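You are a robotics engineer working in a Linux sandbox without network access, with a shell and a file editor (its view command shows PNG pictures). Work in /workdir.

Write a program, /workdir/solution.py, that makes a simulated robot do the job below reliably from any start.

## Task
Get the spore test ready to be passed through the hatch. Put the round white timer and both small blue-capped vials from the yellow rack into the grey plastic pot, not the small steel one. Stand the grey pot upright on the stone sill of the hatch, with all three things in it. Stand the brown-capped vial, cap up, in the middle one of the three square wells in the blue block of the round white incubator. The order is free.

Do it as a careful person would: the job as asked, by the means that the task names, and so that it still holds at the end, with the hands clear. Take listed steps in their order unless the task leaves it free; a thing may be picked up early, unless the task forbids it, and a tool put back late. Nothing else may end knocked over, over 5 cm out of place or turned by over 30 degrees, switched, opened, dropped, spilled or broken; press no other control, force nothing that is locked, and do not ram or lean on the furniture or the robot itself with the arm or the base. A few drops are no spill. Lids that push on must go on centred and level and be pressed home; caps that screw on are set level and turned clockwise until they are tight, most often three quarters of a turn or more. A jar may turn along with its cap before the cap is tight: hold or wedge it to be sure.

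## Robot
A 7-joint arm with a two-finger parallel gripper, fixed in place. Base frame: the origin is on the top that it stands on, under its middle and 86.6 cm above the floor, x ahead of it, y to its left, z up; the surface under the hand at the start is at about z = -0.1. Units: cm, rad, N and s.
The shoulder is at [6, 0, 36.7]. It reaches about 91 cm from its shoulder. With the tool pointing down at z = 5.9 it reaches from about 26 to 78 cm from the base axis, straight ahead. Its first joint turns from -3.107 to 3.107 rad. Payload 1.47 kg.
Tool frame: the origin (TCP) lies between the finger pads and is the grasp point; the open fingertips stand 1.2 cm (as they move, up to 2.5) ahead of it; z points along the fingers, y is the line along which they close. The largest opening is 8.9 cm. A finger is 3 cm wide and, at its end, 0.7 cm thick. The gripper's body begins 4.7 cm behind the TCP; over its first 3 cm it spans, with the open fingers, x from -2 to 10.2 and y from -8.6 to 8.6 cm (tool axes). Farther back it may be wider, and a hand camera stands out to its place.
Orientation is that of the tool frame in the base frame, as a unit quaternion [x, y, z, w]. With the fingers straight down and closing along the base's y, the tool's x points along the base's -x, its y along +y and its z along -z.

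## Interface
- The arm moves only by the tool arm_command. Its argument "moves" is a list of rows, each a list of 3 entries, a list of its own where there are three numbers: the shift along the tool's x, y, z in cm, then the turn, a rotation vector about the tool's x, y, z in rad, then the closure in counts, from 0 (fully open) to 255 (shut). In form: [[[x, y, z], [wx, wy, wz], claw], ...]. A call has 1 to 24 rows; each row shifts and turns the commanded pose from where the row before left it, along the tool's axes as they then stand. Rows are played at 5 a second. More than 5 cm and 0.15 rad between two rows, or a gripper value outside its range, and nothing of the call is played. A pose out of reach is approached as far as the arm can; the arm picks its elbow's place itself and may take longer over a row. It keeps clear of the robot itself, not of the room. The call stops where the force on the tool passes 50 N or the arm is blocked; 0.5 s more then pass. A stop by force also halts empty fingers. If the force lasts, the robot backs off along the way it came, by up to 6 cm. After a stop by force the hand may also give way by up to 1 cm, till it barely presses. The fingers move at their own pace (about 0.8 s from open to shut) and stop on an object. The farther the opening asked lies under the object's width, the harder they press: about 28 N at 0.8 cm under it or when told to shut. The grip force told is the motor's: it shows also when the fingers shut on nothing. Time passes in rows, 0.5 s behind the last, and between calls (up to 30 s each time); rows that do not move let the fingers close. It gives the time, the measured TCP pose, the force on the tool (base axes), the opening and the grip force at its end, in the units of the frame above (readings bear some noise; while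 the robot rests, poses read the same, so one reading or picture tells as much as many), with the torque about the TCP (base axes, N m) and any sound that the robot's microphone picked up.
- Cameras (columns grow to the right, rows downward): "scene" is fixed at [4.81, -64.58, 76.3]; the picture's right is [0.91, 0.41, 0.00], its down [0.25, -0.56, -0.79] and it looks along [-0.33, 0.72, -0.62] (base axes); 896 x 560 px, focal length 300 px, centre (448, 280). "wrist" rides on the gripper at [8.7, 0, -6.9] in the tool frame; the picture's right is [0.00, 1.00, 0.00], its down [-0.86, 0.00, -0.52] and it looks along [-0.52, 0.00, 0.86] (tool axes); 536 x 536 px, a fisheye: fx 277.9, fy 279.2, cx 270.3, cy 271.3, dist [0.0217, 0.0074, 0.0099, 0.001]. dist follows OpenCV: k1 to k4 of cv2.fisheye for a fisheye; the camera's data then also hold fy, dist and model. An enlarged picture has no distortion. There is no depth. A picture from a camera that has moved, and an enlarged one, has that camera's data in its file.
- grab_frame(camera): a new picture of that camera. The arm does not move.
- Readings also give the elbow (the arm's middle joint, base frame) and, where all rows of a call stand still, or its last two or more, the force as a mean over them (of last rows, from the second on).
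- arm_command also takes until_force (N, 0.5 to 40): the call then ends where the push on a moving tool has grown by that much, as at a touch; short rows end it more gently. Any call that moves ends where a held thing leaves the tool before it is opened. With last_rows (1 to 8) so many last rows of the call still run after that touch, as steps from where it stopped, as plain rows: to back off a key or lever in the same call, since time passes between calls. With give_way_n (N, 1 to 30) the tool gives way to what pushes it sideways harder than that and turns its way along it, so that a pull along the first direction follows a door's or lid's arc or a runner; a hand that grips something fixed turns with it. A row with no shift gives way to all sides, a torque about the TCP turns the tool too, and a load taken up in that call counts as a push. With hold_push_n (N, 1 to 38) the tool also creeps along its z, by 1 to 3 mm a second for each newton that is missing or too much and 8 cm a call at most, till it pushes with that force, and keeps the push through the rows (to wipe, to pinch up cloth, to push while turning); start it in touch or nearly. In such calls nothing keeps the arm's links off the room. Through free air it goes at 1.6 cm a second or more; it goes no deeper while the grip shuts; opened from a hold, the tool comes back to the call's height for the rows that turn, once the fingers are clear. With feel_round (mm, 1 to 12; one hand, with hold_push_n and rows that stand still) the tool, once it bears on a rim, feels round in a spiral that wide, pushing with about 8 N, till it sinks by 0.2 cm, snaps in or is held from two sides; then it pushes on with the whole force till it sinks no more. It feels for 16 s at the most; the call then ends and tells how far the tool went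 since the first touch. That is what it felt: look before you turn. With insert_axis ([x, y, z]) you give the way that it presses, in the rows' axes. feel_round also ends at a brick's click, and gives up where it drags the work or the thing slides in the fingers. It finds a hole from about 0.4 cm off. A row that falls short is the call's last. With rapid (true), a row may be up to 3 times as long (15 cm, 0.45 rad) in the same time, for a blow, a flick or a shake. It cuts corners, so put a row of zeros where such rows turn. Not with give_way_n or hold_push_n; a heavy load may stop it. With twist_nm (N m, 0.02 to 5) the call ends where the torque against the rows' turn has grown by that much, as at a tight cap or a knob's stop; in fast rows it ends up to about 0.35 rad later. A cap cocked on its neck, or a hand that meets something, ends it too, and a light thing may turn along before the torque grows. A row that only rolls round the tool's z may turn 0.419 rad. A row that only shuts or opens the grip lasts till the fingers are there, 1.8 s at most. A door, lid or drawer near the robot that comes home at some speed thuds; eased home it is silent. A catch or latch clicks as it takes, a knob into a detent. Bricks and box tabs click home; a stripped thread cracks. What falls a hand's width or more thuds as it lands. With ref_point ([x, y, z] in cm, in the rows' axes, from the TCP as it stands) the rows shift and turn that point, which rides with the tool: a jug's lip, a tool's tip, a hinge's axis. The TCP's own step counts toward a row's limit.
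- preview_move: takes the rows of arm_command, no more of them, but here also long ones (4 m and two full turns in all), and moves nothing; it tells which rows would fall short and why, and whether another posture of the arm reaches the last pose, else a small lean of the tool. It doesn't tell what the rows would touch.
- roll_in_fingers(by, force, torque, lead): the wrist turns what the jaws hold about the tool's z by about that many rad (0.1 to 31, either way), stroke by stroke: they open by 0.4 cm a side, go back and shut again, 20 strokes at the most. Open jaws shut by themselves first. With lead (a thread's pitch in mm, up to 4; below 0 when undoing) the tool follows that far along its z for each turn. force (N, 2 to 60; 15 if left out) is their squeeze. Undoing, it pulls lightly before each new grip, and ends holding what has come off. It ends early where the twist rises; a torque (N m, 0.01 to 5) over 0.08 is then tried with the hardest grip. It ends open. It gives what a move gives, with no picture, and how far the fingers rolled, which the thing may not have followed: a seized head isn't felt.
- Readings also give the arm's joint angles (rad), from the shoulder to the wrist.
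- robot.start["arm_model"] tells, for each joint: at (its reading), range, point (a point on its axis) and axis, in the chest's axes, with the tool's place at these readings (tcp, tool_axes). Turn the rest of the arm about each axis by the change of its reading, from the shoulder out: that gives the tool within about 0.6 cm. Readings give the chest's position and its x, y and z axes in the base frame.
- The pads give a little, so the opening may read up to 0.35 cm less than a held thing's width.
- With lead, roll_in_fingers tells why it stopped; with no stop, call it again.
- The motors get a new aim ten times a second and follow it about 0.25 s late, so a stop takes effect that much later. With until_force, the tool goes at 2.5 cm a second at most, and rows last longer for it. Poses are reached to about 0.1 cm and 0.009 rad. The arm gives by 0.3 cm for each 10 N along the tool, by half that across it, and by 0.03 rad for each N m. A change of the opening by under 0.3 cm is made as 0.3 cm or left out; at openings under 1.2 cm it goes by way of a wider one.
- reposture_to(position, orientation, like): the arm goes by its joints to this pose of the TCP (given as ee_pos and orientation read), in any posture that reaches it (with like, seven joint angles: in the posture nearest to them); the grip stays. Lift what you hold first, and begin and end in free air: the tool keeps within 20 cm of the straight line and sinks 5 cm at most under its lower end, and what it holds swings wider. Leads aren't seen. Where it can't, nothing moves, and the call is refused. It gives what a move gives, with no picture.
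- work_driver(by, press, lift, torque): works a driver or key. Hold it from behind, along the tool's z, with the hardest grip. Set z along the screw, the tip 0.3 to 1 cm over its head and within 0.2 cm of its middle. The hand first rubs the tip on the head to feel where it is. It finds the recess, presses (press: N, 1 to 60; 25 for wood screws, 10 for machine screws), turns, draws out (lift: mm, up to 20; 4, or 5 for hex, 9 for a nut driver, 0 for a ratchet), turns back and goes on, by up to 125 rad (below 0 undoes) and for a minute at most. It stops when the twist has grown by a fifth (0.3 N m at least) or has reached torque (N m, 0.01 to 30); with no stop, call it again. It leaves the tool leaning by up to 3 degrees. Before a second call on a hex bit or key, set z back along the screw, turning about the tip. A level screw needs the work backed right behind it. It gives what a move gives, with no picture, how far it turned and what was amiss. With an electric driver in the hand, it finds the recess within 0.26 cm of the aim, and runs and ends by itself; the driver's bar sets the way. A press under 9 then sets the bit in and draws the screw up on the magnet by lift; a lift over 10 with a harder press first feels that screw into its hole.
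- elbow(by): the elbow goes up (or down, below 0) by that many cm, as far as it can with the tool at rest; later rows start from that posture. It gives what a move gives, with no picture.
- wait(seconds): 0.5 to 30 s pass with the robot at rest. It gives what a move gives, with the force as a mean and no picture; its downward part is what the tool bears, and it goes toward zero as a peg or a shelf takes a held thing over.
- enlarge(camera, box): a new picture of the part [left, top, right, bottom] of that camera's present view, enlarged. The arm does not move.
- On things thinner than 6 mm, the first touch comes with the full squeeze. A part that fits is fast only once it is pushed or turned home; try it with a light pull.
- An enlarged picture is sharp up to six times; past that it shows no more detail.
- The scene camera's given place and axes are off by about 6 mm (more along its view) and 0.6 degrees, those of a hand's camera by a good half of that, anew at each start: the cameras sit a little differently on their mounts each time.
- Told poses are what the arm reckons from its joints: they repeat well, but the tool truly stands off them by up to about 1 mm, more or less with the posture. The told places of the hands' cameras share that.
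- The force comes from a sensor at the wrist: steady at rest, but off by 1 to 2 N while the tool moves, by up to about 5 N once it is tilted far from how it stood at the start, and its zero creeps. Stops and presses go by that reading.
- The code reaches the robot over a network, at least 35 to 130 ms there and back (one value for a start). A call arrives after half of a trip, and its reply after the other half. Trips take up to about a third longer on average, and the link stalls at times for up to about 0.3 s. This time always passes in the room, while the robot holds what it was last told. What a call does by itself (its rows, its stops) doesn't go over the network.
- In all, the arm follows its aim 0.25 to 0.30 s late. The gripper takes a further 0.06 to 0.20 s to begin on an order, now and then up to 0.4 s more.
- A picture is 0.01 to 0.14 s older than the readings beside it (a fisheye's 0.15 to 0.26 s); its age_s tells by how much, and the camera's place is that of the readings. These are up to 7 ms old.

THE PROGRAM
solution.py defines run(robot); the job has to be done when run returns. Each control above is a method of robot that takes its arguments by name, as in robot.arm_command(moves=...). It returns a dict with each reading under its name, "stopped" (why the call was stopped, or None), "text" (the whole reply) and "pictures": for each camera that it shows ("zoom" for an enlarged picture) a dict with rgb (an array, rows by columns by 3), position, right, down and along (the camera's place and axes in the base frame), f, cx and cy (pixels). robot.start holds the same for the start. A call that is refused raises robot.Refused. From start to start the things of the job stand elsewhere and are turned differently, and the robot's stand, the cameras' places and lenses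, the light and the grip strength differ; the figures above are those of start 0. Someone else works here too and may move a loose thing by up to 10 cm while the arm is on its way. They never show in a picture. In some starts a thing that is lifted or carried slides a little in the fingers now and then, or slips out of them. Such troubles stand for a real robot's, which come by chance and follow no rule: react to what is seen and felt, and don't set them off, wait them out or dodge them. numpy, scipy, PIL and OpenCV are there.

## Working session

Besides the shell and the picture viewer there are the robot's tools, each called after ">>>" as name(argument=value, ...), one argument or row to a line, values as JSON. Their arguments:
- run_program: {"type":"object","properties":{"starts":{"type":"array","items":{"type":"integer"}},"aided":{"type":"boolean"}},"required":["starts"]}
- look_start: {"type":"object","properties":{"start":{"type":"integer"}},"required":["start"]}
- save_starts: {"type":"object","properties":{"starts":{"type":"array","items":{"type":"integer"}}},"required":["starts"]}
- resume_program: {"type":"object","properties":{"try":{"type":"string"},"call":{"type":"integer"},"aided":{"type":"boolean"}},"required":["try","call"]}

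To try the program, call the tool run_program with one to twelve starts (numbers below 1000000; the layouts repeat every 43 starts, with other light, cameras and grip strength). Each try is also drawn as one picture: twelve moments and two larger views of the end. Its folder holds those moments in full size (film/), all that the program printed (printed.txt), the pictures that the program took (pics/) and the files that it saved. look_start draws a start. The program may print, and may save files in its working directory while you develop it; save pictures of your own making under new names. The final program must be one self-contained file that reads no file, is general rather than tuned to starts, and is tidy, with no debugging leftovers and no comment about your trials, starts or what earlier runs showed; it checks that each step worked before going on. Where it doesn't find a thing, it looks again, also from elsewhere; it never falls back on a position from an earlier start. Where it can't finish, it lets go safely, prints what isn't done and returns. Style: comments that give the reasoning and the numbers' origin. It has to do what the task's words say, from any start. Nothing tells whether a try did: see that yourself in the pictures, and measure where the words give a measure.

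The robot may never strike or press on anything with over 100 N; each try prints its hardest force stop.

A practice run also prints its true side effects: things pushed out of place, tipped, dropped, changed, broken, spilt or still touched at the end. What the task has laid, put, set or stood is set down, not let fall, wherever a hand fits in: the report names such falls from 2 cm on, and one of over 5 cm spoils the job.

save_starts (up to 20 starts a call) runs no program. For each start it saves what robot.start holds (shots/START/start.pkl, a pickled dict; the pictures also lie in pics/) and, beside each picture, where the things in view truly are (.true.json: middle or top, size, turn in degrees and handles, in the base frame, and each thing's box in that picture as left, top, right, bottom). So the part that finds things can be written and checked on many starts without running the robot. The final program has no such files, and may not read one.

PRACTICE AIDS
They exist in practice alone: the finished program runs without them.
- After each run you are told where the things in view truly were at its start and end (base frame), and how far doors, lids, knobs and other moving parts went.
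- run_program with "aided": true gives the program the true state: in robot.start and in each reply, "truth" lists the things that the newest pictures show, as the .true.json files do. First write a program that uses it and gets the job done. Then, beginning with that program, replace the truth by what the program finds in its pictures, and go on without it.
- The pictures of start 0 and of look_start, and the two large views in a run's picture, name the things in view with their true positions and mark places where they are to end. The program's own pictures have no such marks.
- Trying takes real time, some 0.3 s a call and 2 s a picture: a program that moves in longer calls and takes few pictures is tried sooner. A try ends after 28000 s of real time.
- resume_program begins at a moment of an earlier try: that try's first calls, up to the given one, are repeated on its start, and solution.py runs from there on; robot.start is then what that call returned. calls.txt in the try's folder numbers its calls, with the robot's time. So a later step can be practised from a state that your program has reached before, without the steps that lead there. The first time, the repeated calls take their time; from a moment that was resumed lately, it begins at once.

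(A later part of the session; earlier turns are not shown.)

```bash
cd /workdir; ls; ls src dev runs; cat src/00_head.py src/10_arm.py
```

```text
dev
pics
runs
shots
solution.py
src
start0
dev:
aided_job.py
base.py
base2.py
cam.py
kin.py
layouts.pkl
m1.png
m2.png
mont.py
p00.png
p01.png
p02.png
p03.png
p04.png
p05.png
p06.png
p07.png
p08.png
p09.png
p10.png
p11.png
p12.png
p13.png
p14.png
p15.png
p16.png
p17.png
p18.png
p19.png
p20.png
p21.png
p22.png
p23.png
p24.png
t1.py
t2.py
t3.py
t4.py
t5.py
t6.py
tab.py
tab2.py
x0.pkl

runs:
002_start1
005_start0
006_start0
007_start0
008_start19
008_start21
008_start6
009_start0
010_start0
010_start1
010_start2
010_start3
010_start4
010_start5

src:
00_head.py
10_arm.py
20_hand.py
"""Get the spore test ready for the hatch.

All lengths are in cm and all angles in rad, in the robot's base frame.
"""
import itertools

import cv2
import numpy as np
from scipy.optimize import least_squares
from scipy.sparse.csgraph import dijkstra
from scipy.spatial.transform import Rotation

UP = np.array([0.0, 0.0, 1.0])

# Sizes of the things, triangulated from enlarged pictures.  Heights count from the foot.
POT_RIM, POT_FOOT, POT_HEIGHT, POT_WALL = 6.2, 4.85, 6.05, 0.2      # outer radii
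POT_SLOPE = (POT_RIM - POT_FOOT) / POT_HEIGHT
STEEL_RIM, STEEL_HEIGHT = 3.8, 4.4
TIMER_RADIUS, TIMER_SEAM, TIMER_SHOULDER, TIMER_HEIGHT = 3.08, 3.45, 5.8, 6.3
VIAL_LENGTH, CAP_LENGTH, CAP_RADIUS, TUBE_RADIUS = 5.6, 1.6, 0.6, 0.5
RACK_LENGTH, RACK_WIDTH, RACK_BAR, RACK_TOP, RACK_FLOOR = 26.0, 6.4, 2.7, 3.0, 0.6
RACK_HOLES = 4.2 * (np.arange(6) - 2.5)
BLOCK_LENGTH, BLOCK_WIDTH, BLOCK_TOP, WELL_FLOOR = 7.65, 2.48, 7.0, 4.0
WELL_SIDE, WELL_PITCH = 1.48, 2.6
INCUBATOR_RADIUS = 6.2

# The hatch: heights above the counter, depths from the sill's front edge.
SILL_HEIGHT, SILL_DEPTH, SPLASHBACK = 7.8, 20.3, 2.0
HATCH_WIDTH, SASH_HEIGHT, END_WALL = 84.0, 53.5, 52.0


class Trouble(Exception):
    """A step didn't work out; the job looks again and takes it up anew."""


def unit(v):
    return np.asarray(v, float) / np.linalg.norm(v, axis=-1, keepdims=True)


def heading(angle):
    """Level unit vector(s) at this azimuth."""
    angle = np.asarray(angle, float)
    return np.stack([np.cos(angle), np.sin(angle), np.zeros_like(angle)], -1)


def azimuth(v):
    return np.arctan2(v[..., 1], v[..., 0])


def wrap(angle):
    return (angle + np.pi) % (2 * np.pi) - np.pi


def turn(rotation_vector):
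    return Rotation.from_rotvec(rotation_vector).as_matrix()


def tool_axes(facing, tilt=0.0, lean=0.0):
    """Fingers down and the camera toward azimuth `facing`.  `tilt` swings the fingertips toward
    the camera's side, `lean` swings them along the line on which they close."""
    return Rotation.from_euler("ZYX", [facing, -tilt, np.pi + lean]).as_matrix()


# ---------------------------------------------------------------------------- the arm's shape

def fingertip(opening):
    """How far the fingertips stand ahead of the TCP: 1.2 open, 2.5 shut, on 5.5 cm cranks."""
    return np.sqrt(5.5 ** 2 - (opening / 2 - 0.9) ** 2) - 3.0


def hand_balls(opening):
    """The hand as rows of (x, y, z, radius, room wanted round it), in the tool's frame."""
    balls = []
    # A finger is 3 cm wide; it is 0.7 thick at its end and thickens toward the knuckle.
    for back, thick in ((0, 0.7), (1.2, 0.7), (2.4, 1.1), (3.5, 1.6), (4.6, 2.6), (6.0, 4.1)):
        for x, y, side in itertools.product((-1.5, 0, 1.5), (0, thick), (-1, 1)):
            balls.append((x, side * (opening / 2 + y), fingertip(opening) - back, 0, 0.5))
    for y in (-3.2, 0, 3.2):
        balls += [(0, y, -6.7, 2.1, 1.0), (0, 0.6 * y, -10.5, 3.3, 1.5)]           # body
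    balls += [(0, y, -7.0, 1.5, 1.0) for y in (-opening / 2 - 2.7, opening / 2 + 2.7)]  # knuckles
    balls += [(8.7, 0, -7.0, 2.4, 1.5), (6.2, 0, -10.5, 1.2, 1.5),                 # camera, strut
              (-4.2, 0, -11.5, 2.4, 1.5)]                                          # box at the back
    return np.array(balls, float)


class Arm:
    """Kinematics, for many postures at once, from the model that the robot gives."""

    def __init__(self, start):
        model = start["arm_model"]
        chest, axes = np.array(start["chest position"]), np.array(start["chest axes"])
        self.rest, self.range = np.array(model["at"]), np.array(model["range"])
        self.points = np.array(model["point"]) @ axes + chest
        self.axes = unit(np.array(model["axis"]) @ axes)
        self.tcp = np.array(model["tcp"]) @ axes + chest
        self.tool = Rotation.from_matrix((np.array(model["tool_axes"]) @ axes).T).as_matrix()
        self.shoulder = self.points[0]

    def forward(self, q):
        """TCP, tool axes, and a point and the axis of every joint, for postures q (n, 7)."""
        axes, shift = np.tile(np.eye(3), (len(q), 1, 1)), np.zeros((len(q), 3))
        points, lines = [], []
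        for point, axis, angle in zip(self.points, self.axes, (q - self.rest).T):
            points.append(axes @ point + shift)
            lines.append(axes @ axis)
            axes = axes @ turn(np.outer(angle, axis))
            shift = points[-1] - axes @ point
        return axes @ self.tcp + shift, axes @ self.tool, np.stack(points, 1), np.stack(lines, 1)

    def solve(self, place, axes, seed=None):
        """Postures with the elbow up for these poses, and whether each is comfortably reached."""
        if seed is None:
            bearing = azimuth(place - self.shoulder)
            seed = np.tile([0, 0.3, 0, 2.3, 0, 0.5, 0], (len(place), 1))
            seed[:, 0] = bearing
            seed[:, 6] = wrap(bearing - azimuth(np.cross(UP, axes[:, :, 1])))
        q = seed.copy()
        # The spare freedom goes to keeping joints 3 and 5 near zero: the arm stays in one
        # upright plane, and its elbow away from the hatch.
        pull = np.array([0, 0, 1.0, 0, 0.1, 0, 0])
        for _ in range(30):
            tcp, tool, points, lines = self.forward(q)
            twist = Rotation.from_matrix(axes @ tool.transpose(0, 2, 1)).as_rotvec()
            miss = np.hstack([place - tcp, 20 * twist])         # 20 cm weigh as much as a radian
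            jacobian = np.concatenate([np.cross(lines, tcp[:, None] - points), 20 * lines], 2)
            step = np.linalg.solve(jacobian @ jacobian.transpose(0, 2, 1) + np.diag(pull + 0.3),
                                   jacobian @ miss[..., None] - (pull * q)[..., None])[..., 0]
            size = np.abs(step).max(1, keepdims=True)
            if size.max() < 2e-3:
                break
            q = np.clip(q + step * 0.4 / np.maximum(size, 0.4), *self.range.T)
        spare = np.minimum(q - self.range[:, 0], self.range[:, 1] - q).min(1)
        # The arm is stretched out when joint 4 reads 0.4.
        return q, (np.linalg.norm(miss, axis=1) < 0.2) & (spare > 0.06) & (q[:, 3] > 0.65)

    def balls(self, q, hand):
        """The moving parts of the robot as balls: centres (n, m, 3), radii and room wanted."""
        tcp, tool, points, lines = self.forward(q)
        links = [(points[:, 2] - s * lines[:, 2], 6.5) for s in (0, 8)]              # upper arm
        links += [(points[:, 3] + s * lines[:, 3], 5.5) for s in (-4.5, 4.5)]        # elbow
        links += [(points[:, 4] - s * lines[:, 4], 5.3) for s in range(5, 36, 5)]    # forearm
        links += [(points[:, 5] + s * lines[:, 5], 4.5) for s in (-3, 3)]            # wrist
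        links += [(points[:, 6] - s * lines[:, 6], 4.2) for s in (0, 5, 10.5)]       # flange
        centres = np.concatenate([tcp[:, None] + hand[:, :3] @ tool.transpose(0, 2, 1),
                                  np.stack([centre for centre, _ in links], 1)], 1)
        return (centres, np.r_[hand[:, 3], [radius for _, radius in links]],
                np.r_[hand[:, 4], np.full(len(links), 3.0)])


# ---------------------------------------------------------------------------- what is in the way
# An obstacle is a function that gives the distance of points from it (below 0 inside).

def corner_distance(beyond):
    return np.linalg.norm(np.maximum(beyond, 0), axis=-1) + np.minimum(beyond.max(-1), 0)


def box(low, high, origin=(0, 0, 0), yaw=0.0):
    middle, half = np.add(high, low) / 2, np.subtract(high, low) / 2
    axes = turn(yaw * UP)
    return lambda p: corner_distance(np.abs((p - origin) @ axes - middle) - half)


def post(top, radius):
    """An upright cylinder that ends at the point `top`."""
    return lambda p: corner_distance(np.stack(
        [np.linalg.norm(p[..., :2] - top[:2], axis=-1) - radius, p[..., 2] - top[2]], -1))


def rod(one_end, other_end, radius):
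    def distance(p):
        line = other_end - one_end
        along = np.clip((p - one_end) @ line / (line @ line), 0, 1)
        return np.linalg.norm(p - one_end - along[..., None] * line, axis=-1) - radius
    return distance


def pot_wall(foot, thickness):
    """The pot's wall, thickened outward to `thickness`."""
    def distance(p):
        height = p[..., 2] - foot[2]
        inner = POT_FOOT - POT_WALL + POT_SLOPE * np.clip(height, 0, POT_HEIGHT)
        out = np.linalg.norm(p[..., :2] - foot[:2], axis=-1) - inner
        return corner_distance(np.stack([np.maximum(-out, out - thickness), height - POT_HEIGHT], -1))
    return distance


# The robot's own stand, in the base frame: the plate, the foot under it, the column and the mast.
STAND = [box((-24, -13.2, 7.0), (13.8, 21.7, 10.0)), post(np.array([0, 0, 7.0]), 12.5),
         post(np.array([6, 0, 11.0]), 6.4), post(np.array([6, 0, 30.0]), 4.8),
         post(np.array([-17, 14, 150.0]), 4.5)]


class Hatch:
    """`corner` lies on the counter's level, under the sill's front edge at the right-hand jamb.
    The hatch's own x runs along the wall to the right, its y into the hatch."""

    def __init__(self, corner, yaw):
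        self.corner, self.yaw, self.axes = corner, yaw, turn(yaw * UP)

    def inward(self, p):
        return (p - self.corner) @ self.axes

    def outward(self, p):
        return np.asarray(p, float) @ self.axes.T + self.corner

    def obstacles(self):
        far = 200
        return [box(low, high, self.corner, self.yaw) for low, high in (
            ((-far, -SPLASHBACK, -far), (far, SILL_DEPTH, SILL_HEIGHT)),
            ((0, 0, -far), (far, SILL_DEPTH, far)),
            ((-far, 0, -far), (-HATCH_WIDTH, SILL_DEPTH, far)),
            ((-far, 1, SASH_HEIGHT), (far, 8, far)),
            ((END_WALL, -far, -far), (far, 0, far)))]
```

```bash
cd /workdir; cat src/20_hand.py dev/aided_job.py
```

```text
# ---------------------------------------------------------------------------- moving

WIDE_OPEN = 8.88
NO_LOAD = np.zeros((0, 5))


class Hand:
    """Long moves go by the joints along a checked route, short ones in straight rows."""

    def __init__(self, robot):
        self.robot, self.arm = robot, Arm(robot.start)
        self.reading = robot.start
        self.place, self.axes = self.measured()         # the pose last commanded
        self.claw = 0
        self.load = NO_LOAD                             # the held thing as balls, in the tool's frame
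        self.level = None                               # the tool's direction that must stay upright

    def measured(self):
        return (np.array(self.reading["ee_pos"]),
                Rotation.from_quat(self.reading["orientation"]).as_matrix())

    @property
    def opening(self):
        return self.reading["opening"]

    @property
    def posture(self):
        return np.array(self.reading["joint angles"])

    def note(self, reply, place, axes):
        """Keeps the readings; gives the reason if the move was cut short."""
        self.reading = reply
        self.place, self.axes = self.measured() if reply["stopped"] else (place, axes)
        return reply["stopped"]

    def settle(self):
        """The arm follows 0.3 s late and a picture is up to 0.26 s old: let both catch up."""
        self.reading = self.robot.wait(seconds=0.5)

    def grip(self, opening):
        self.claw = int(round(np.clip((WIDE_OPEN - opening) / WIDE_OPEN, 0, 1) * 255))
        reply = self.robot.arm_command(moves=[[[0, 0, 0], [0, 0, 0], self.claw]])
        self.note(reply, self.place, self.axes)

    def slide(self, place, axes=None, speed=8.0, **limits):
        """A straight line at `speed` cm/s.  Gives the reason if it was cut short."""
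        place, axes = np.array(place, float), self.axes if axes is None else axes
        shift, swing = place - self.place, Rotation.from_matrix(self.axes.T @ axes).as_rotvec()
        count = int(max(1, np.ceil(np.linalg.norm(shift) * 5 / speed), np.ceil(np.linalg.norm(swing) / 0.08)))
        for first in range(0, count, 24):               # five rows a second, 24 to a call
            rows, at, held = [], self.place, self.axes
            for _ in range(min(24, count - first)):
                rows.append([(shift @ held / count).tolist(), (swing / count).tolist(), self.claw])
                at, held = at + shift / count, held @ turn(swing / count)
            stopped = self.note(self.robot.arm_command(moves=rows, **limits), at, held)
            if stopped:
                return stopped
        return None

    def room(self, q, obstacles, opening, load):
        """For each posture, the tightest gap as a share of the room wanted there (at most 1)."""
        centres, radii, wanted = self.arm.balls(q, np.vstack([hand_balls(opening), load]))
        gap = np.min([distance(centres) for distance in obstacles], 0) - radii
        return np.minimum((gap / wanted).min(1), 1)

    def rate(self, stops, axes, obstacles, opening, load=NO_LOAD):
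        """Rates ways of straight lines through `stops` (n, k, 3) with the tool's axes (n, 3, 3).
        Gives the postures at the first stop, and the least room on each way (-9: out of reach)."""
        first, reached = self.arm.solve(stops[:, 0], axes)
        score = np.where(reached, 1.0, -9.0)
        q = first.copy()
        for k in range(stops.shape[1]):
            live = np.flatnonzero(score > -0.5)
            if not len(live):
                break
            goal, reached = self.arm.solve(stops[live, k], axes[live], q[live])
            score[live[~reached | (np.abs(goal - q[live]).max(1) > 0.9)]] = -9
            for share in np.linspace(0.2, 1, 5) if k else [1]:
                there = q[live] + share * (goal - q[live])
                score[live] = np.minimum(score[live], self.room(there, obstacles, opening, load))
            q[live] = goal
        return first, score

    def route(self, goal, obstacles):
        """Postures that lead to `goal`, for a move that runs evenly in all joints between them."""
        start = self.posture
        bases = start + np.linspace(0, 1, 4)[:, None] * (goal - start)
        tcp, tool, _, _ = self.arm.forward(bases)
        if self.level is not None:
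            tool = turn(np.cross(tool @ self.level, UP)) @ tool
        tcp[:, 2] = max(tcp[0, 2], tcp[-1, 2])
        outward = heading(azimuth(tcp - self.arm.shoulder))
        offsets = list(itertools.product((0, 4, 9), (0, -16, -8, 8)))
        vias, reached = self.arm.solve(np.vstack([tcp + up * UP + out * outward for up, out in offsets]),
                                       np.tile(tool, (len(offsets), 1, 1)), np.tile(bases, (len(offsets), 1)))
        nodes = np.vstack([start, goal, vias[reached]])
        at_nodes = self.room(nodes, obstacles, self.opening, self.load)
        keep = (at_nodes > 0.3) | (np.arange(len(nodes)) < 2)
        nodes, at_nodes = nodes[keep], at_nodes[keep]
        span = np.linalg.norm((nodes[:, None] - nodes) * [1, 1, 1, 1, 0.5, 0.5, 0.3], axis=-1)
        cost, checked = span + 0.4, set()
        while True:                                     # legs are only checked once they look best
            total, before = dijkstra(cost, indices=0, return_predecessors=True)
            if not total[1] < 500:
                raise Trouble("no free way for the arm")
            path = [1]
            while path[0] != 0:
                path.insert(0, before[path[0]])
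            fresh = [leg for leg in zip(path, path[1:]) if leg not in checked]
            if not fresh:
                return nodes[path[1:]]
            for a, b in fresh:
                q = nodes[a] + np.linspace(0, 1, int(8 + 50 * span[a, b]))[:, None] * (nodes[b] - nodes[a])
                room = self.room(q, obstacles, self.opening, self.load).min()
                cost[a, b] += 10 * (1 - room) + 1000 * (room < min(0.3, at_nodes[[a, b]].min() - 0.1))
                if self.level is not None:
                    slant = np.arccos(np.clip((self.arm.forward(q)[1] @ self.level)[:, 2], -1, 1))
                    cost[a, b] += 40 * max(0, slant.max() - 0.08)
                checked.add((a, b))

    def swing(self, place, axes, q):
        try:
            reply = self.robot.reposture_to(position=np.asarray(place).tolist(), like=q.tolist(),
                                            orientation=Rotation.from_matrix(axes).as_quat().tolist())
        except self.robot.Refused as refusal:
            raise Trouble(f"a move was refused ({refusal})")
        stopped = self.note(reply, np.array(place, float), axes)
        if stopped:
            raise Trouble(f"a move was cut short ({stopped})")

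    def travel(self, place, axes, q, obstacles):
        vias = self.route(q, obstacles)[:-1]
        if len(vias):
            for via, at, held in zip(vias, *self.arm.forward(vias)[:2]):
                self.swing(at, held, via)
        self.swing(place, axes, q)

import os, pickle
np.set_printoptions(precision=2,suppress=True,linewidth=200)
ORDER='B'
class Log:
    def __init__(s,robot): s._r=robot; s.start=robot.start; s.Refused=robot.Refused; s.T={t['name']:t for t in robot.start.get('truth',[])}
    def __getattr__(s,n):
        def f(**k):
            r=getattr(s._r,n)(**k)
            for t in r.get('truth') or []: s.T[t['name']]=t
            if r.get('stopped') or 'sound' in r['text']: print('   [%s] t=%s'%(n,r.get('clock')),r['stopped'],r.get('ft_force'),[l for l in r['text'].split('\n') if 'sound' in l]) if 'as was asked' not in str(r['stopped']) else 0
            return r
        return f
def ring(r,z,n=12): return np.array([[r*np.cos(a),r*np.sin(a),z] for a in np.arange(n)*2*np.pi/n])
def as_load(points,place,axes,radius=0,want=0.5):
    return np.hstack([(points-place)@axes,np.full((len(points),1),radius),np.full((len(points),1),want)])
BLUE=['blue-capped control spore vial','blue-capped processed spore vial']; BROWN='brown-capped processed spore vial'
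class Job:
    def __init__(s,robot):
        s.r=Log(robot); s.h=Hand(s.r); s.T=s.r.T; s.hatch=None
    def look(s,zoom=None):
        s.h.settle(); P=s.r.grab_frame(camera='wrist')
    def c(s,n): return np.array(s.T[n].get('centre',s.T[n].get('top')),float)
    def foot(s,n): p=s.c(n); p[2]=s.T[n]['foot_top_z'][0]; return p
    def obst(s,skip=(),thick=1.5):
        o=list(STAND)+s.hatch.obstacles()+[lambda p:p[...,2]-s.z0+0.5]
        if 'pot' not in skip: o.append(pot_wall(s.foot('drip pot'),thick))
        if 'timer' not in skip: o.append(post(s.foot('kitchen timer')+TIMER_HEIGHT*UP,TIMER_RADIUS))
        for n in BLUE+[BROWN]:
            if n not in skip and s.T[n]['tilt']<10: o.append(rod(s.c(n)-2.2*UP,s.c(n)+2.3*UP,0.6))
        if 'rack' not in skip: o.append(box((-13,-1.4,0),(13,1.4,3),s.foot('vial rack'),np.radians(s.T['vial rack']['yaw'])))
        if 'inc' not in skip: o.append(post(s.c('incubator middle well')+3*UP,5.5))
        return o
    def st(s,n,thing=None):
        l=s.h.reading; t=s.T.get(thing)
        rel='' if t is None else f"rel {(s.c(thing)-s.h.place)@s.h.axes} c {t['centre']} tilt {t['tilt']}"
        print(n,'t',l['clock'],'p',s.h.place,'F',l.get('mean force',l['ft_force']),'op',l['opening'],l['grip_force'],rel)
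    def start(s):
        h=s.h; a=azimuth(s.c(BLUE[0])-h.arm.shoulder)
        for k,(p,R) in enumerate([(np.array([6,0,25])+36*heading(a),tool_axes(a,0.1)),(np.array([6,0,25])+36*heading(a),tool_axes(a+0.9,0.7))]):
            q,ok=h.arm.solve(p[None],R[None]); h.swing(p,R,q[0]); s.look()
        s.z0=s.T['drip pot']['foot_top_z'][0]
        yaw=np.radians(s.T['hatch sill']['yaw']); o=s.c('hatch sill'); o[2]=s.z0
        s.hatch=Hatch(o+turn(yaw*UP)@[42,-12.3,0],yaw)
    def best(s,stops,axes,obst,opening,cost,load=NO_LOAD,name=''):
        q,sc=s.h.rate(np.array(stops),np.array(axes),obst,opening,load)
        tot=sc-np.array(cost)-0.03*np.abs(q[:,6])-0.1*np.abs(q[:,4])-0.2*np.abs(q[:,2]); k=np.argmax(tot)
        print('  plan',name,'score %.2f'%sc[k],'n ok',(sc>0.3).sum(),'q',q[k])
        if sc[k]<0.1: raise Trouble('no pose '+name)
        return k,q[k]
    def lower(s,goal,force=4):
        h=s.h
        st=h.slide(goal+0.5*UP,speed=2.5,until_force=force)
        if not st: st=h.slide(goal-0.4*UP,speed=0.5,until_force=force)
        print('  touch at dz %.2f'%(h.place[2]-goal[2]),bool(st))
    def take(s,name,stops,axes,opening,cost,shut,obst):
        h=s.h
        k,q=s.best(stops,axes,obst,opening,cost,name=name); c0=s.c(name)
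        h.grip(opening); h.travel(stops[k][0],axes[k],q,s.obst()); s.look()
        if np.linalg.norm(s.c(name)-c0)>0.2: print('MOVED',name,c0,s.c(name)); raise Trouble('moved')
        st=h.slide(stops[k][-1],speed=2.5,until_force=6)
        if st: h.slide(stops[k][0]); raise Trouble('touch')
        s.r.grab_frame(camera='wrist')
        if np.linalg.norm(s.c(name)-c0)>0.3: print('MOVED late',name,c0,s.c(name)); h.slide(stops[k][0]); raise Trouble('moved')
        h.grip(shut)
        return k
    def put(s,name,cands,points,radius,skip,release,held_opening,cost):
        # cands: (foot position of the reference point, yaw turn)
        h=s.h; stops=[];axes=[]
        for p,ref,yaw,up in cands:
            R=turn(yaw*UP)@h.axes; g=p-R@ref; stops.append([g+up*UP,g]); axes.append(R)
        k,q=s.best(stops,axes,s.obst(skip),release,cost,name='put '+name)
        c0=s.c('drip pot')
        h.travel(stops[k][0],axes[k],q,s.obst([x for x in skip if x!='inc'])); s.look(); s.st('carried',name)
        if name!='drip pot' and np.linalg.norm(s.c('drip pot')-c0)>0.2:
            print('MOVED pot',c0,s.c('drip pot')); d=s.c('drip pot')-c0; stops[k]=[x+d for x in stops[k]]; h.slide(stops[k][0])
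        s.lower(stops[k][1]); s.look(); s.st('down',name)
        h.grip(release); h.load=NO_LOAD; h.level=None
        if name=='drip pot': h.slide(h.place-h.axes[:,2]*5,speed=5)
        else: h.slide(h.place+UP*6,speed=5)
        s.look(); s.st('left',name)
    def timer(s):
        h=s.h; f=s.foot('kitchen timer'); stops=[];axes=[];cost=[]
        for t in (0.25,0,-0.2,-0.35):
            for a in np.arange(24)*np.pi/12:
                R=tool_axes(a,t); g=f+UP*(2.0+1.5*abs(np.sin(t)))-R[:,2]*fingertip(6.1)
                stops.append([g-R[:,2]*8,g]); axes.append(R); cost.append(0.5*abs(t))
        k=s.take('kitchen timer',stops,axes,8.0,cost,0,s.obst())
        ref=(f-h.place)@h.axes; h.load=as_load(np.vstack([ring(3.1,0),ring(3.1,5.8)])+f,h.place,h.axes); h.level=UP@h.axes
        st=h.slide(h.place+0.5*UP,speed=3) or h.slide(h.place-h.axes[:,2]*7.5,speed=6); s.look(); s.st('lifted','kitchen timer')
        if st: raise Trouble(st)
        pf=s.foot('drip pot')+0.2*UP; cands=[]
        face=azimuth(np.cross(UP,h.axes[:,1]))
        for yaw in np.arange(24)*np.pi/12:
            for sg in (1,-1): cands.append((pf+sg*1.1*heading(face+yaw),ref,yaw,7.5))
        s.put('kitchen timer',cands,None,0,['timer'],6.8,6.1,np.zeros(len(cands)))
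    def vial(s,name):
        h=s.h; top=s.c(name)+2.8*UP; stops=[];axes=[];cost=[]
        tilts=(0.3,0) if name!=BROWN else (0.9,0.8,0.7,0.6,0.5)
        for t in tilts:
            if name==BROWN:
                w=s.c('incubator middle well')+5.6*UP; R=tool_axes(azimuth(w-h.arm.shoulder),t); g=w-0.8*UP-R[:,2]*1.6
                q,ok=h.arm.solve(np.array([g+1.0*heading(azimuth(w-h.arm.shoulder))]),R[None])
                if not ok[0] and t!=0.9: continue
            for a in np.arange(24)*np.pi/12+np.radians(s.T['vial rack']['yaw']):
                R=tool_axes(a,t); g=top-0.8*UP-R[:,2]*1.6
                stops.append([g+6*UP,g]); axes.append(R); cost.append(0.3*abs(t-(0.65 if name==BROWN else 0.3)))
        k=s.take(name,stops,axes,3.0,cost,0.6,s.obst())
        f=top-5.6*UP; ref=(f-h.place)@h.axes; h.load=as_load(np.array([f+z*UP for z in (0.5,2,3.5)]),h.place,h.axes,0.5,0.8); h.level=UP@h.axes
        st=h.slide(h.place+7*UP,speed=5); s.look(); s.st('lifted',name)
        if st: raise Trouble(st)
        cands=[];cost=[]
        if name==BROWN:
            w=s.c('incubator middle well')
            for yaw in np.arange(48)*np.pi/24: cands.append((w,ref,yaw,4.2)); cost.append(0)
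            s.put(name,cands,None,0,[name,'inc'],2.2,1.2,cost)
        else:
            pf=s.foot('drip pot')+0.2*UP; u=azimuth(pf-s.foot('kitchen timer'))
            for da in (-0.4,0.4,-0.6,0.6,-0.8,0.8):
                for r in (3.3,3.5,3.7):
                    p=pf+r*heading(u+da)
                    if any(np.linalg.norm((s.c(n)-p)[:2])<2 for n in BLUE if n!=name): continue
                    for yaw in np.arange(24)*np.pi/12: cands.append((p,ref,yaw,7.5)); cost.append(0)
            s.put(name,cands,None,0,[name],1.7,1.2,cost)
    def pot(s):
        h=s.h; f=s.foot('drip pot'); stops=[];axes=[];cost=[]; lean=np.arctan(POT_SLOPE)
        for t in (0,0.25,-0.25):
            for a in np.arange(24)*np.pi/12:
                for sg in (1,-1):
                    R=tool_axes(a+sg*np.pi/2,0,sg*lean)@turn([0,t,0])
                    if R[:,2]@heading(a)>0: R=tool_axes(a+sg*np.pi/2,0,-sg*lean)@turn([0,t,0])
                    g=f+heading(a)*(POT_RIM-0.2)+UP*POT_HEIGHT-R[:,2]*(-0.1)
                    stops.append([g-R[:,2]*7,g]); axes.append(R); cost.append(abs(t))
        k=s.take('drip pot',stops,axes,2.0,cost,0,s.obst(thick=0.2))
        ref=(f-h.place)@h.axes; h.load=as_load(np.vstack([ring(4.85,0),ring(6.2,6.05)])+f,h.place,h.axes,0,1.0); h.level=UP@h.axes
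        st=h.slide(h.place+1*UP,speed=3) or h.slide(h.place+8*UP,speed=5); s.look(); s.st('lifted','drip pot')
        if st: raise Trouble(st)
        cands=[];cost=[]
        for x in (-14,-20,-26):
            for yaw in np.arange(24)*np.pi/12: cands.append((s.hatch.outward([x,11.8,SILL_HEIGHT]),ref,yaw,1.5)); cost.append(0.01*abs(x+20))
        inside=['timer']+BLUE if ORDER=='A' else []
        s.put('drip pot',cands,None,0,['pot']+inside,2.0,0.2,cost)
def run(robot):
    J=Job(robot); J.start()
    steps=[(J.timer,'kitchen timer'),(lambda:J.vial(BLUE[0]),BLUE[0]),(lambda:J.vial(BLUE[1]),BLUE[1])]
    steps=[(lambda:J.vial(BROWN),BROWN)]+([(J.pot,'drip pot')]+steps if ORDER=='B' else steps+[(J.pot,'drip pot')])
    for f,name in steps:
        for n in range(4):
            try: f(); break
            except Trouble as e:
                print('TROUBLE',name,e)
                if 'moved' not in str(e):
                    J.h.load=NO_LOAD; J.h.level=None; J.h.grip(8.9 if name!='drip pot' else 2)
                    J.r.wait(seconds=2); J.look(); J.r.grab_frame(camera='scene'); print('  now',J.T[name]['centre'],J.T[name]['tilt'],'hand',J.h.place)
                    if J.T[name]['tilt']>15: break
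```

```bash
cd /workdir; cat dev/cam.py dev/t4.py dev/mont.py; cat shots/0/pics/000_wrist.true.json | head -c 3000
```

```text
import numpy as np, cv2, pickle, glob
from scipy.spatial.transform import Rotation as Rot
from scipy.optimize import least_squares
np.set_printoptions(precision=2,suppress=True,linewidth=160)
class View:
    def __init__(s,P,fix=None):
        s.rgb=P['rgb']; s.P=P
        s.told_p=np.array(P['position'],float)
        s.told_R=Rot.from_matrix(np.column_stack([P['right'],P['down'],P['along']])).as_matrix()
        s.f=np.array([P['f'],P.get('fy',P['f'])]); s.c=np.array([P['cx'],P['cy']]); s.k=P.get('dist') if P.get('model')=='fisheye' else None
        s.set(np.zeros(6) if fix is None else fix)
    def set(s,d):
        s.p=s.told_p+s.told_R@d[:3]; s.R=s.told_R@Rot.from_rotvec(d[3:6]).as_matrix()
    def proj(s,X):
        c=(np.asarray(X,float)-s.p)@s.R
        if s.k is None: return c[...,:2]/np.maximum(c[...,2:],1e-6)*s.f+s.c-0.5
        r=np.maximum(np.hypot(c[...,0],c[...,1]),1e-9); t=np.arctan2(r,c[...,2]); t2=t*t; k=s.k
        td=t*(1+t2*(k[0]+t2*(k[1]+t2*(k[2]+t2*k[3]))))
        return c[...,:2]*(td/r)[...,None]*s.f+s.c-0.5
    def ray_c(s,uv):
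        m=(np.asarray(uv,float)+0.5-s.c)/s.f
        if s.k is None: d=np.concatenate([m,np.ones(m.shape[:-1]+(1,))],-1); return d/np.linalg.norm(d,axis=-1,keepdims=True)
        td=np.maximum(np.linalg.norm(m,axis=-1),1e-9); t=td.copy(); k=s.k
        for _ in range(8):
            t2=t*t; t=t-(t*(1+t2*(k[0]+t2*(k[1]+t2*(k[2]+t2*k[3]))))-td)/(1+t2*(3*k[0]+t2*(5*k[1]+t2*(7*k[2]+t2*9*k[3]))))
        return np.concatenate([m*(np.sin(t)/td)[...,None],np.cos(t)[...,None]],-1)
    def ray(s,uv): return s.ray_c(uv)@s.R.T
    def plane(s,uv,z):
        d=s.ray(uv); return s.p+d*((z-s.p[2])/d[...,2])[...,None]
    def ortho(s,x0,y0,nx,ny,res,z,img=None):
        g=np.stack(np.meshgrid(x0+res*np.arange(nx),y0+res*np.arange(ny)),-1); X=np.concatenate([g,np.full((ny,nx,1),z)],-1)
        uv=s.proj(X).astype(np.float32)
        return cv2.remap(s.rgb if img is None else img,uv[...,0],uv[...,1],cv2.INTER_LINEAR),uv,X
def matches(V,z,box,res=0.1,half=20,search=14,step=30,far=55):
    x0,y0,x1,y1=box; nx,ny=int((x1-x0)/res),int((y1-y0)/res); O=[]
    for v in V:
        g=cv2.cvtColor(v.rgb,cv2.COLOR_RGB2GRAY).astype(np.float32)
        o,uv,X=v.ortho(x0,y0,nx,ny,res,z,np.log(g+10))
        d=X-v.p; dist=np.linalg.norm(d,axis=-1)
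        ok=(uv[...,0]>3)&(uv[...,0]<532)&(uv[...,1]>3)&(uv[...,1]<440)&(dist<far)&(-d[...,2]/dist>0.55)&(np.linalg.norm(uv-v.c,axis=-1)<300)
        o=cv2.GaussianBlur(o,(0,0),1.0)-cv2.GaussianBlur(o,(0,0),4)
        O.append((np.clip(o,-.12,.12),cv2.erode(ok.astype(np.uint8),np.ones((2*half+1,)*2),borderValue=0)))
    M=[]; m=half+search
    for i in range(len(V)):
        for j in range(i+1,len(V)):
            for r in range(m,ny-m,step):
                for c in range(m,nx-m,step):
                    if not(O[i][1][r,c] and O[j][1][r,c]): continue
                    S=cv2.matchTemplate(O[j][0][r-m:r+m+1,c-m:c+m+1],O[i][0][r-half:r+half+1,c-half:c+half+1],cv2.TM_CCOEFF_NORMED)
                    _,b,_,(a,e)=cv2.minMaxLoc(S)
                    if b<0.6 or not(0<a<2*search and 0<e<2*search): continue
                    dx=0.5*(S[e,a-1]-S[e,a+1])/(S[e,a-1]-2*b+S[e,a+1]); dy=0.5*(S[e-1,a]-S[e+1,a])/(S[e-1,a]-2*b+S[e+1,a])
                    A=np.array([x0+c*res,y0+r*res,z]); Bq=A+res*np.array([a+dx-search,e+dy-search,0])
                    M.append((i,j,V[i].ray_c(V[i].proj(A)),V[j].ray_c(V[j].proj(Bq)),b))
    return M
def solve(V,M,x0):
    I=np.array([m[0] for m in M]);J=np.array([m[1] for m in M]);a=np.array([m[2] for m in M]);b=np.array([m[3] for m in M])
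    TP=np.array([v.told_p for v in V]);TR=np.array([v.told_R for v in V])
    def hit(x,I,a):
        p=TP[I]+TR[I]@x[:3]; d=np.einsum('nij,nj->ni',TR[I],a@Rot.from_rotvec(x[3:6]).as_matrix().T)
        return (p+d*((x[6]-p[:,2])/d[:,2])[:,None])[:,:2]
    f=lambda x:(hit(x,I,a)-hit(x,J,b)).ravel()
    r=least_squares(f,x0,loss='soft_l1',f_scale=0.05,x_scale=[1,1,1,.02,.02,.02,1])
    return r.x,np.linalg.norm(r.fun.reshape(-1,2),axis=1),I,J
def load(run): return [pickle.load(open(f,'rb')) for f in sorted(glob.glob(run+'/pic*.pkl'))]
def calib(V,box,z=-0.4,verbose=True):
    x=np.r_[np.zeros(6),z]
    for it in range(2):
        M=matches(V,x[6],box)
        x,res,I,J=solve(V,M,x)
        for v in V: v.set(x)
        if verbose: print(len(M),x[:3],np.degrees(x[3:6]),'z %.3f'%x[6],'res',np.percentile(res,[50,90]).round(3))
    return x
def tri(obs):
    A=np.zeros((3,3));b=np.zeros(3)
    for v,uv in obs:
        d=v.ray(np.array(uv,float));Q=np.eye(3)-np.outer(d,d);A+=Q;b+=Q@v.p
    X=np.linalg.solve(A,b); return X,[float(np.linalg.norm(v.proj(X)-uv).round(1)) for v,uv in obs]
import sys,time; sys.path.insert(0,'dev')
from cam import *
L=pickle.load(open('dev/layouts.pkl','rb'))
def room(i):
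    T=L[i%43]; s=np.array(T['hatch sill']['top']); w=np.array(T['incubator middle well']['top'])
    a=np.arctan2(*(w-s)[1::-1])-np.arctan2(-34,75); R=Rot.from_euler('z',a).as_matrix(); o=s.copy(); o[2]-=7.8
    return o,R
def rv(i,cam='scene'):
    s=pickle.load(open(f'shots/{i}/start.pkl','rb')); v=View(s['pictures'][cam]); o,R=room(i)
    v.p=R.T@(v.p-o); v.R=R.T@v.R; return v
if __name__=='__main__':
    out=[]
    for i in (0,7,9,19,21,34):
        v=rv(i); print(i,v.p); im=np.ascontiguousarray(v.rgb[...,::-1])
        for y,col in((-12,(0,255,0)),(-6,(0,0,255))):
            for z in (50,55):
                P=v.proj(np.array([[x,y,z] for x in np.linspace(-20,20,20)])); cv2.polylines(im,[P.astype(np.int32)],False,col,1)
        out.append(im)
    cv2.imwrite('dev/m1.png',np.vstack([np.hstack(out[k:k+2]) for k in (0,2,4)]))
import sys,cv2,numpy as np
def montage(files,cols,out,scale=1.0):
    ims=[cv2.imread(f) for f in files]
    h=max(i.shape[0] for i in ims); w=max(i.shape[1] for i in ims)
    rows=(len(ims)+cols-1)//cols
    M=np.zeros((rows*h,cols*w,3),np.uint8)
    for k,i in enumerate(ims):
        M[k//cols*h:k//cols*h+i.shape[0],k%cols*w:k%cols*w+i.shape[1]]=i
    if scale!=1: M=cv2.resize(M,None,fx=scale,fy=scale,interpolation=cv2.INTER_AREA if scale<1 else cv2.INTER_CUBIC)
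    cv2.imwrite(out,M)
if __name__=='__main__':
    montage(sys.argv[4:],int(sys.argv[2]),sys.argv[1],float(sys.argv[3]))
{"time_s": 0.0, "things": [{"name": "kitchen timer", "centre": [41.3, -9.9, 1.6], "size": [6.2, 6.2, 3.4], "yaw": -23.0, "tilt": 0, "foot_top_z": [-0.1, 3.3], "box": [97, 168, 133, 213]}, {"name": "drip pot", "centre": [41.4, 25.1, 2.9], "size": [12.4, 12.4, 6.1], "yaw": -12.0, "tilt": 0, "foot_top_z": [-0.1, 5.9], "box": [301, 143, 397, 239]}, {"name": "blue-capped control spore vial", "centre": [51.2, 0.4, 3.3], "size": [1.2, 1.2, 5.6], "yaw": 1.0, "tilt": 0, "foot_top_z": [0.5, 6.1], "box": [166, 248, 181, 265]}, {"name": "blue-capped processed spore vial", "centre": [55.4, 0.5, 3.3], "size": [1.2, 1.2, 5.6], "yaw": 1.0, "tilt": 0, "foot_top_z": [0.5, 6.1], "box": [172, 271, 186, 290]}, {"name": "brown-capped processed spore vial", "centre": [47.0, 0.3, 3.3], "size": [1.2, 1.2, 5.6], "yaw": 1.0, "tilt": 0, "foot_top_z": [0.5, 6.1], "box": [161, 222, 176, 240]}, {"name": "incubator middle well", "top": [82.9, 17.2, 3.9], "size": [1.5, 1.5], "yaw": 1.0}, {"name": "vial rack", "centre": [53.3, 0.4, 1.4], "size": [26.0, 6.4, 3.0], "yaw": 1.0, "tilt": 0, "foot_top_z": [-0.1, 2.9], "box": [149, 176, 215, 322]}, {"name": "gallipot", "centre": [59.7, 24.6, 2.1], "size": [7.6, 7.6, 4.4], "yaw": 1.0, "tilt": 0, "foot_top_z": [-0.1, 4.3], "box": [306, 274, 353, 320]}, {"name": "dial", "centre": [41.3, -9.9, 4.6], "moves": "turns", "axis": [0.0, 0.0, -1.0], "pivot": [41.3, -9.9, 3.8], "now": 0.0, "shut_open": [0.0, 355.0], "box": [79, 173, 125, 221]}]}
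```

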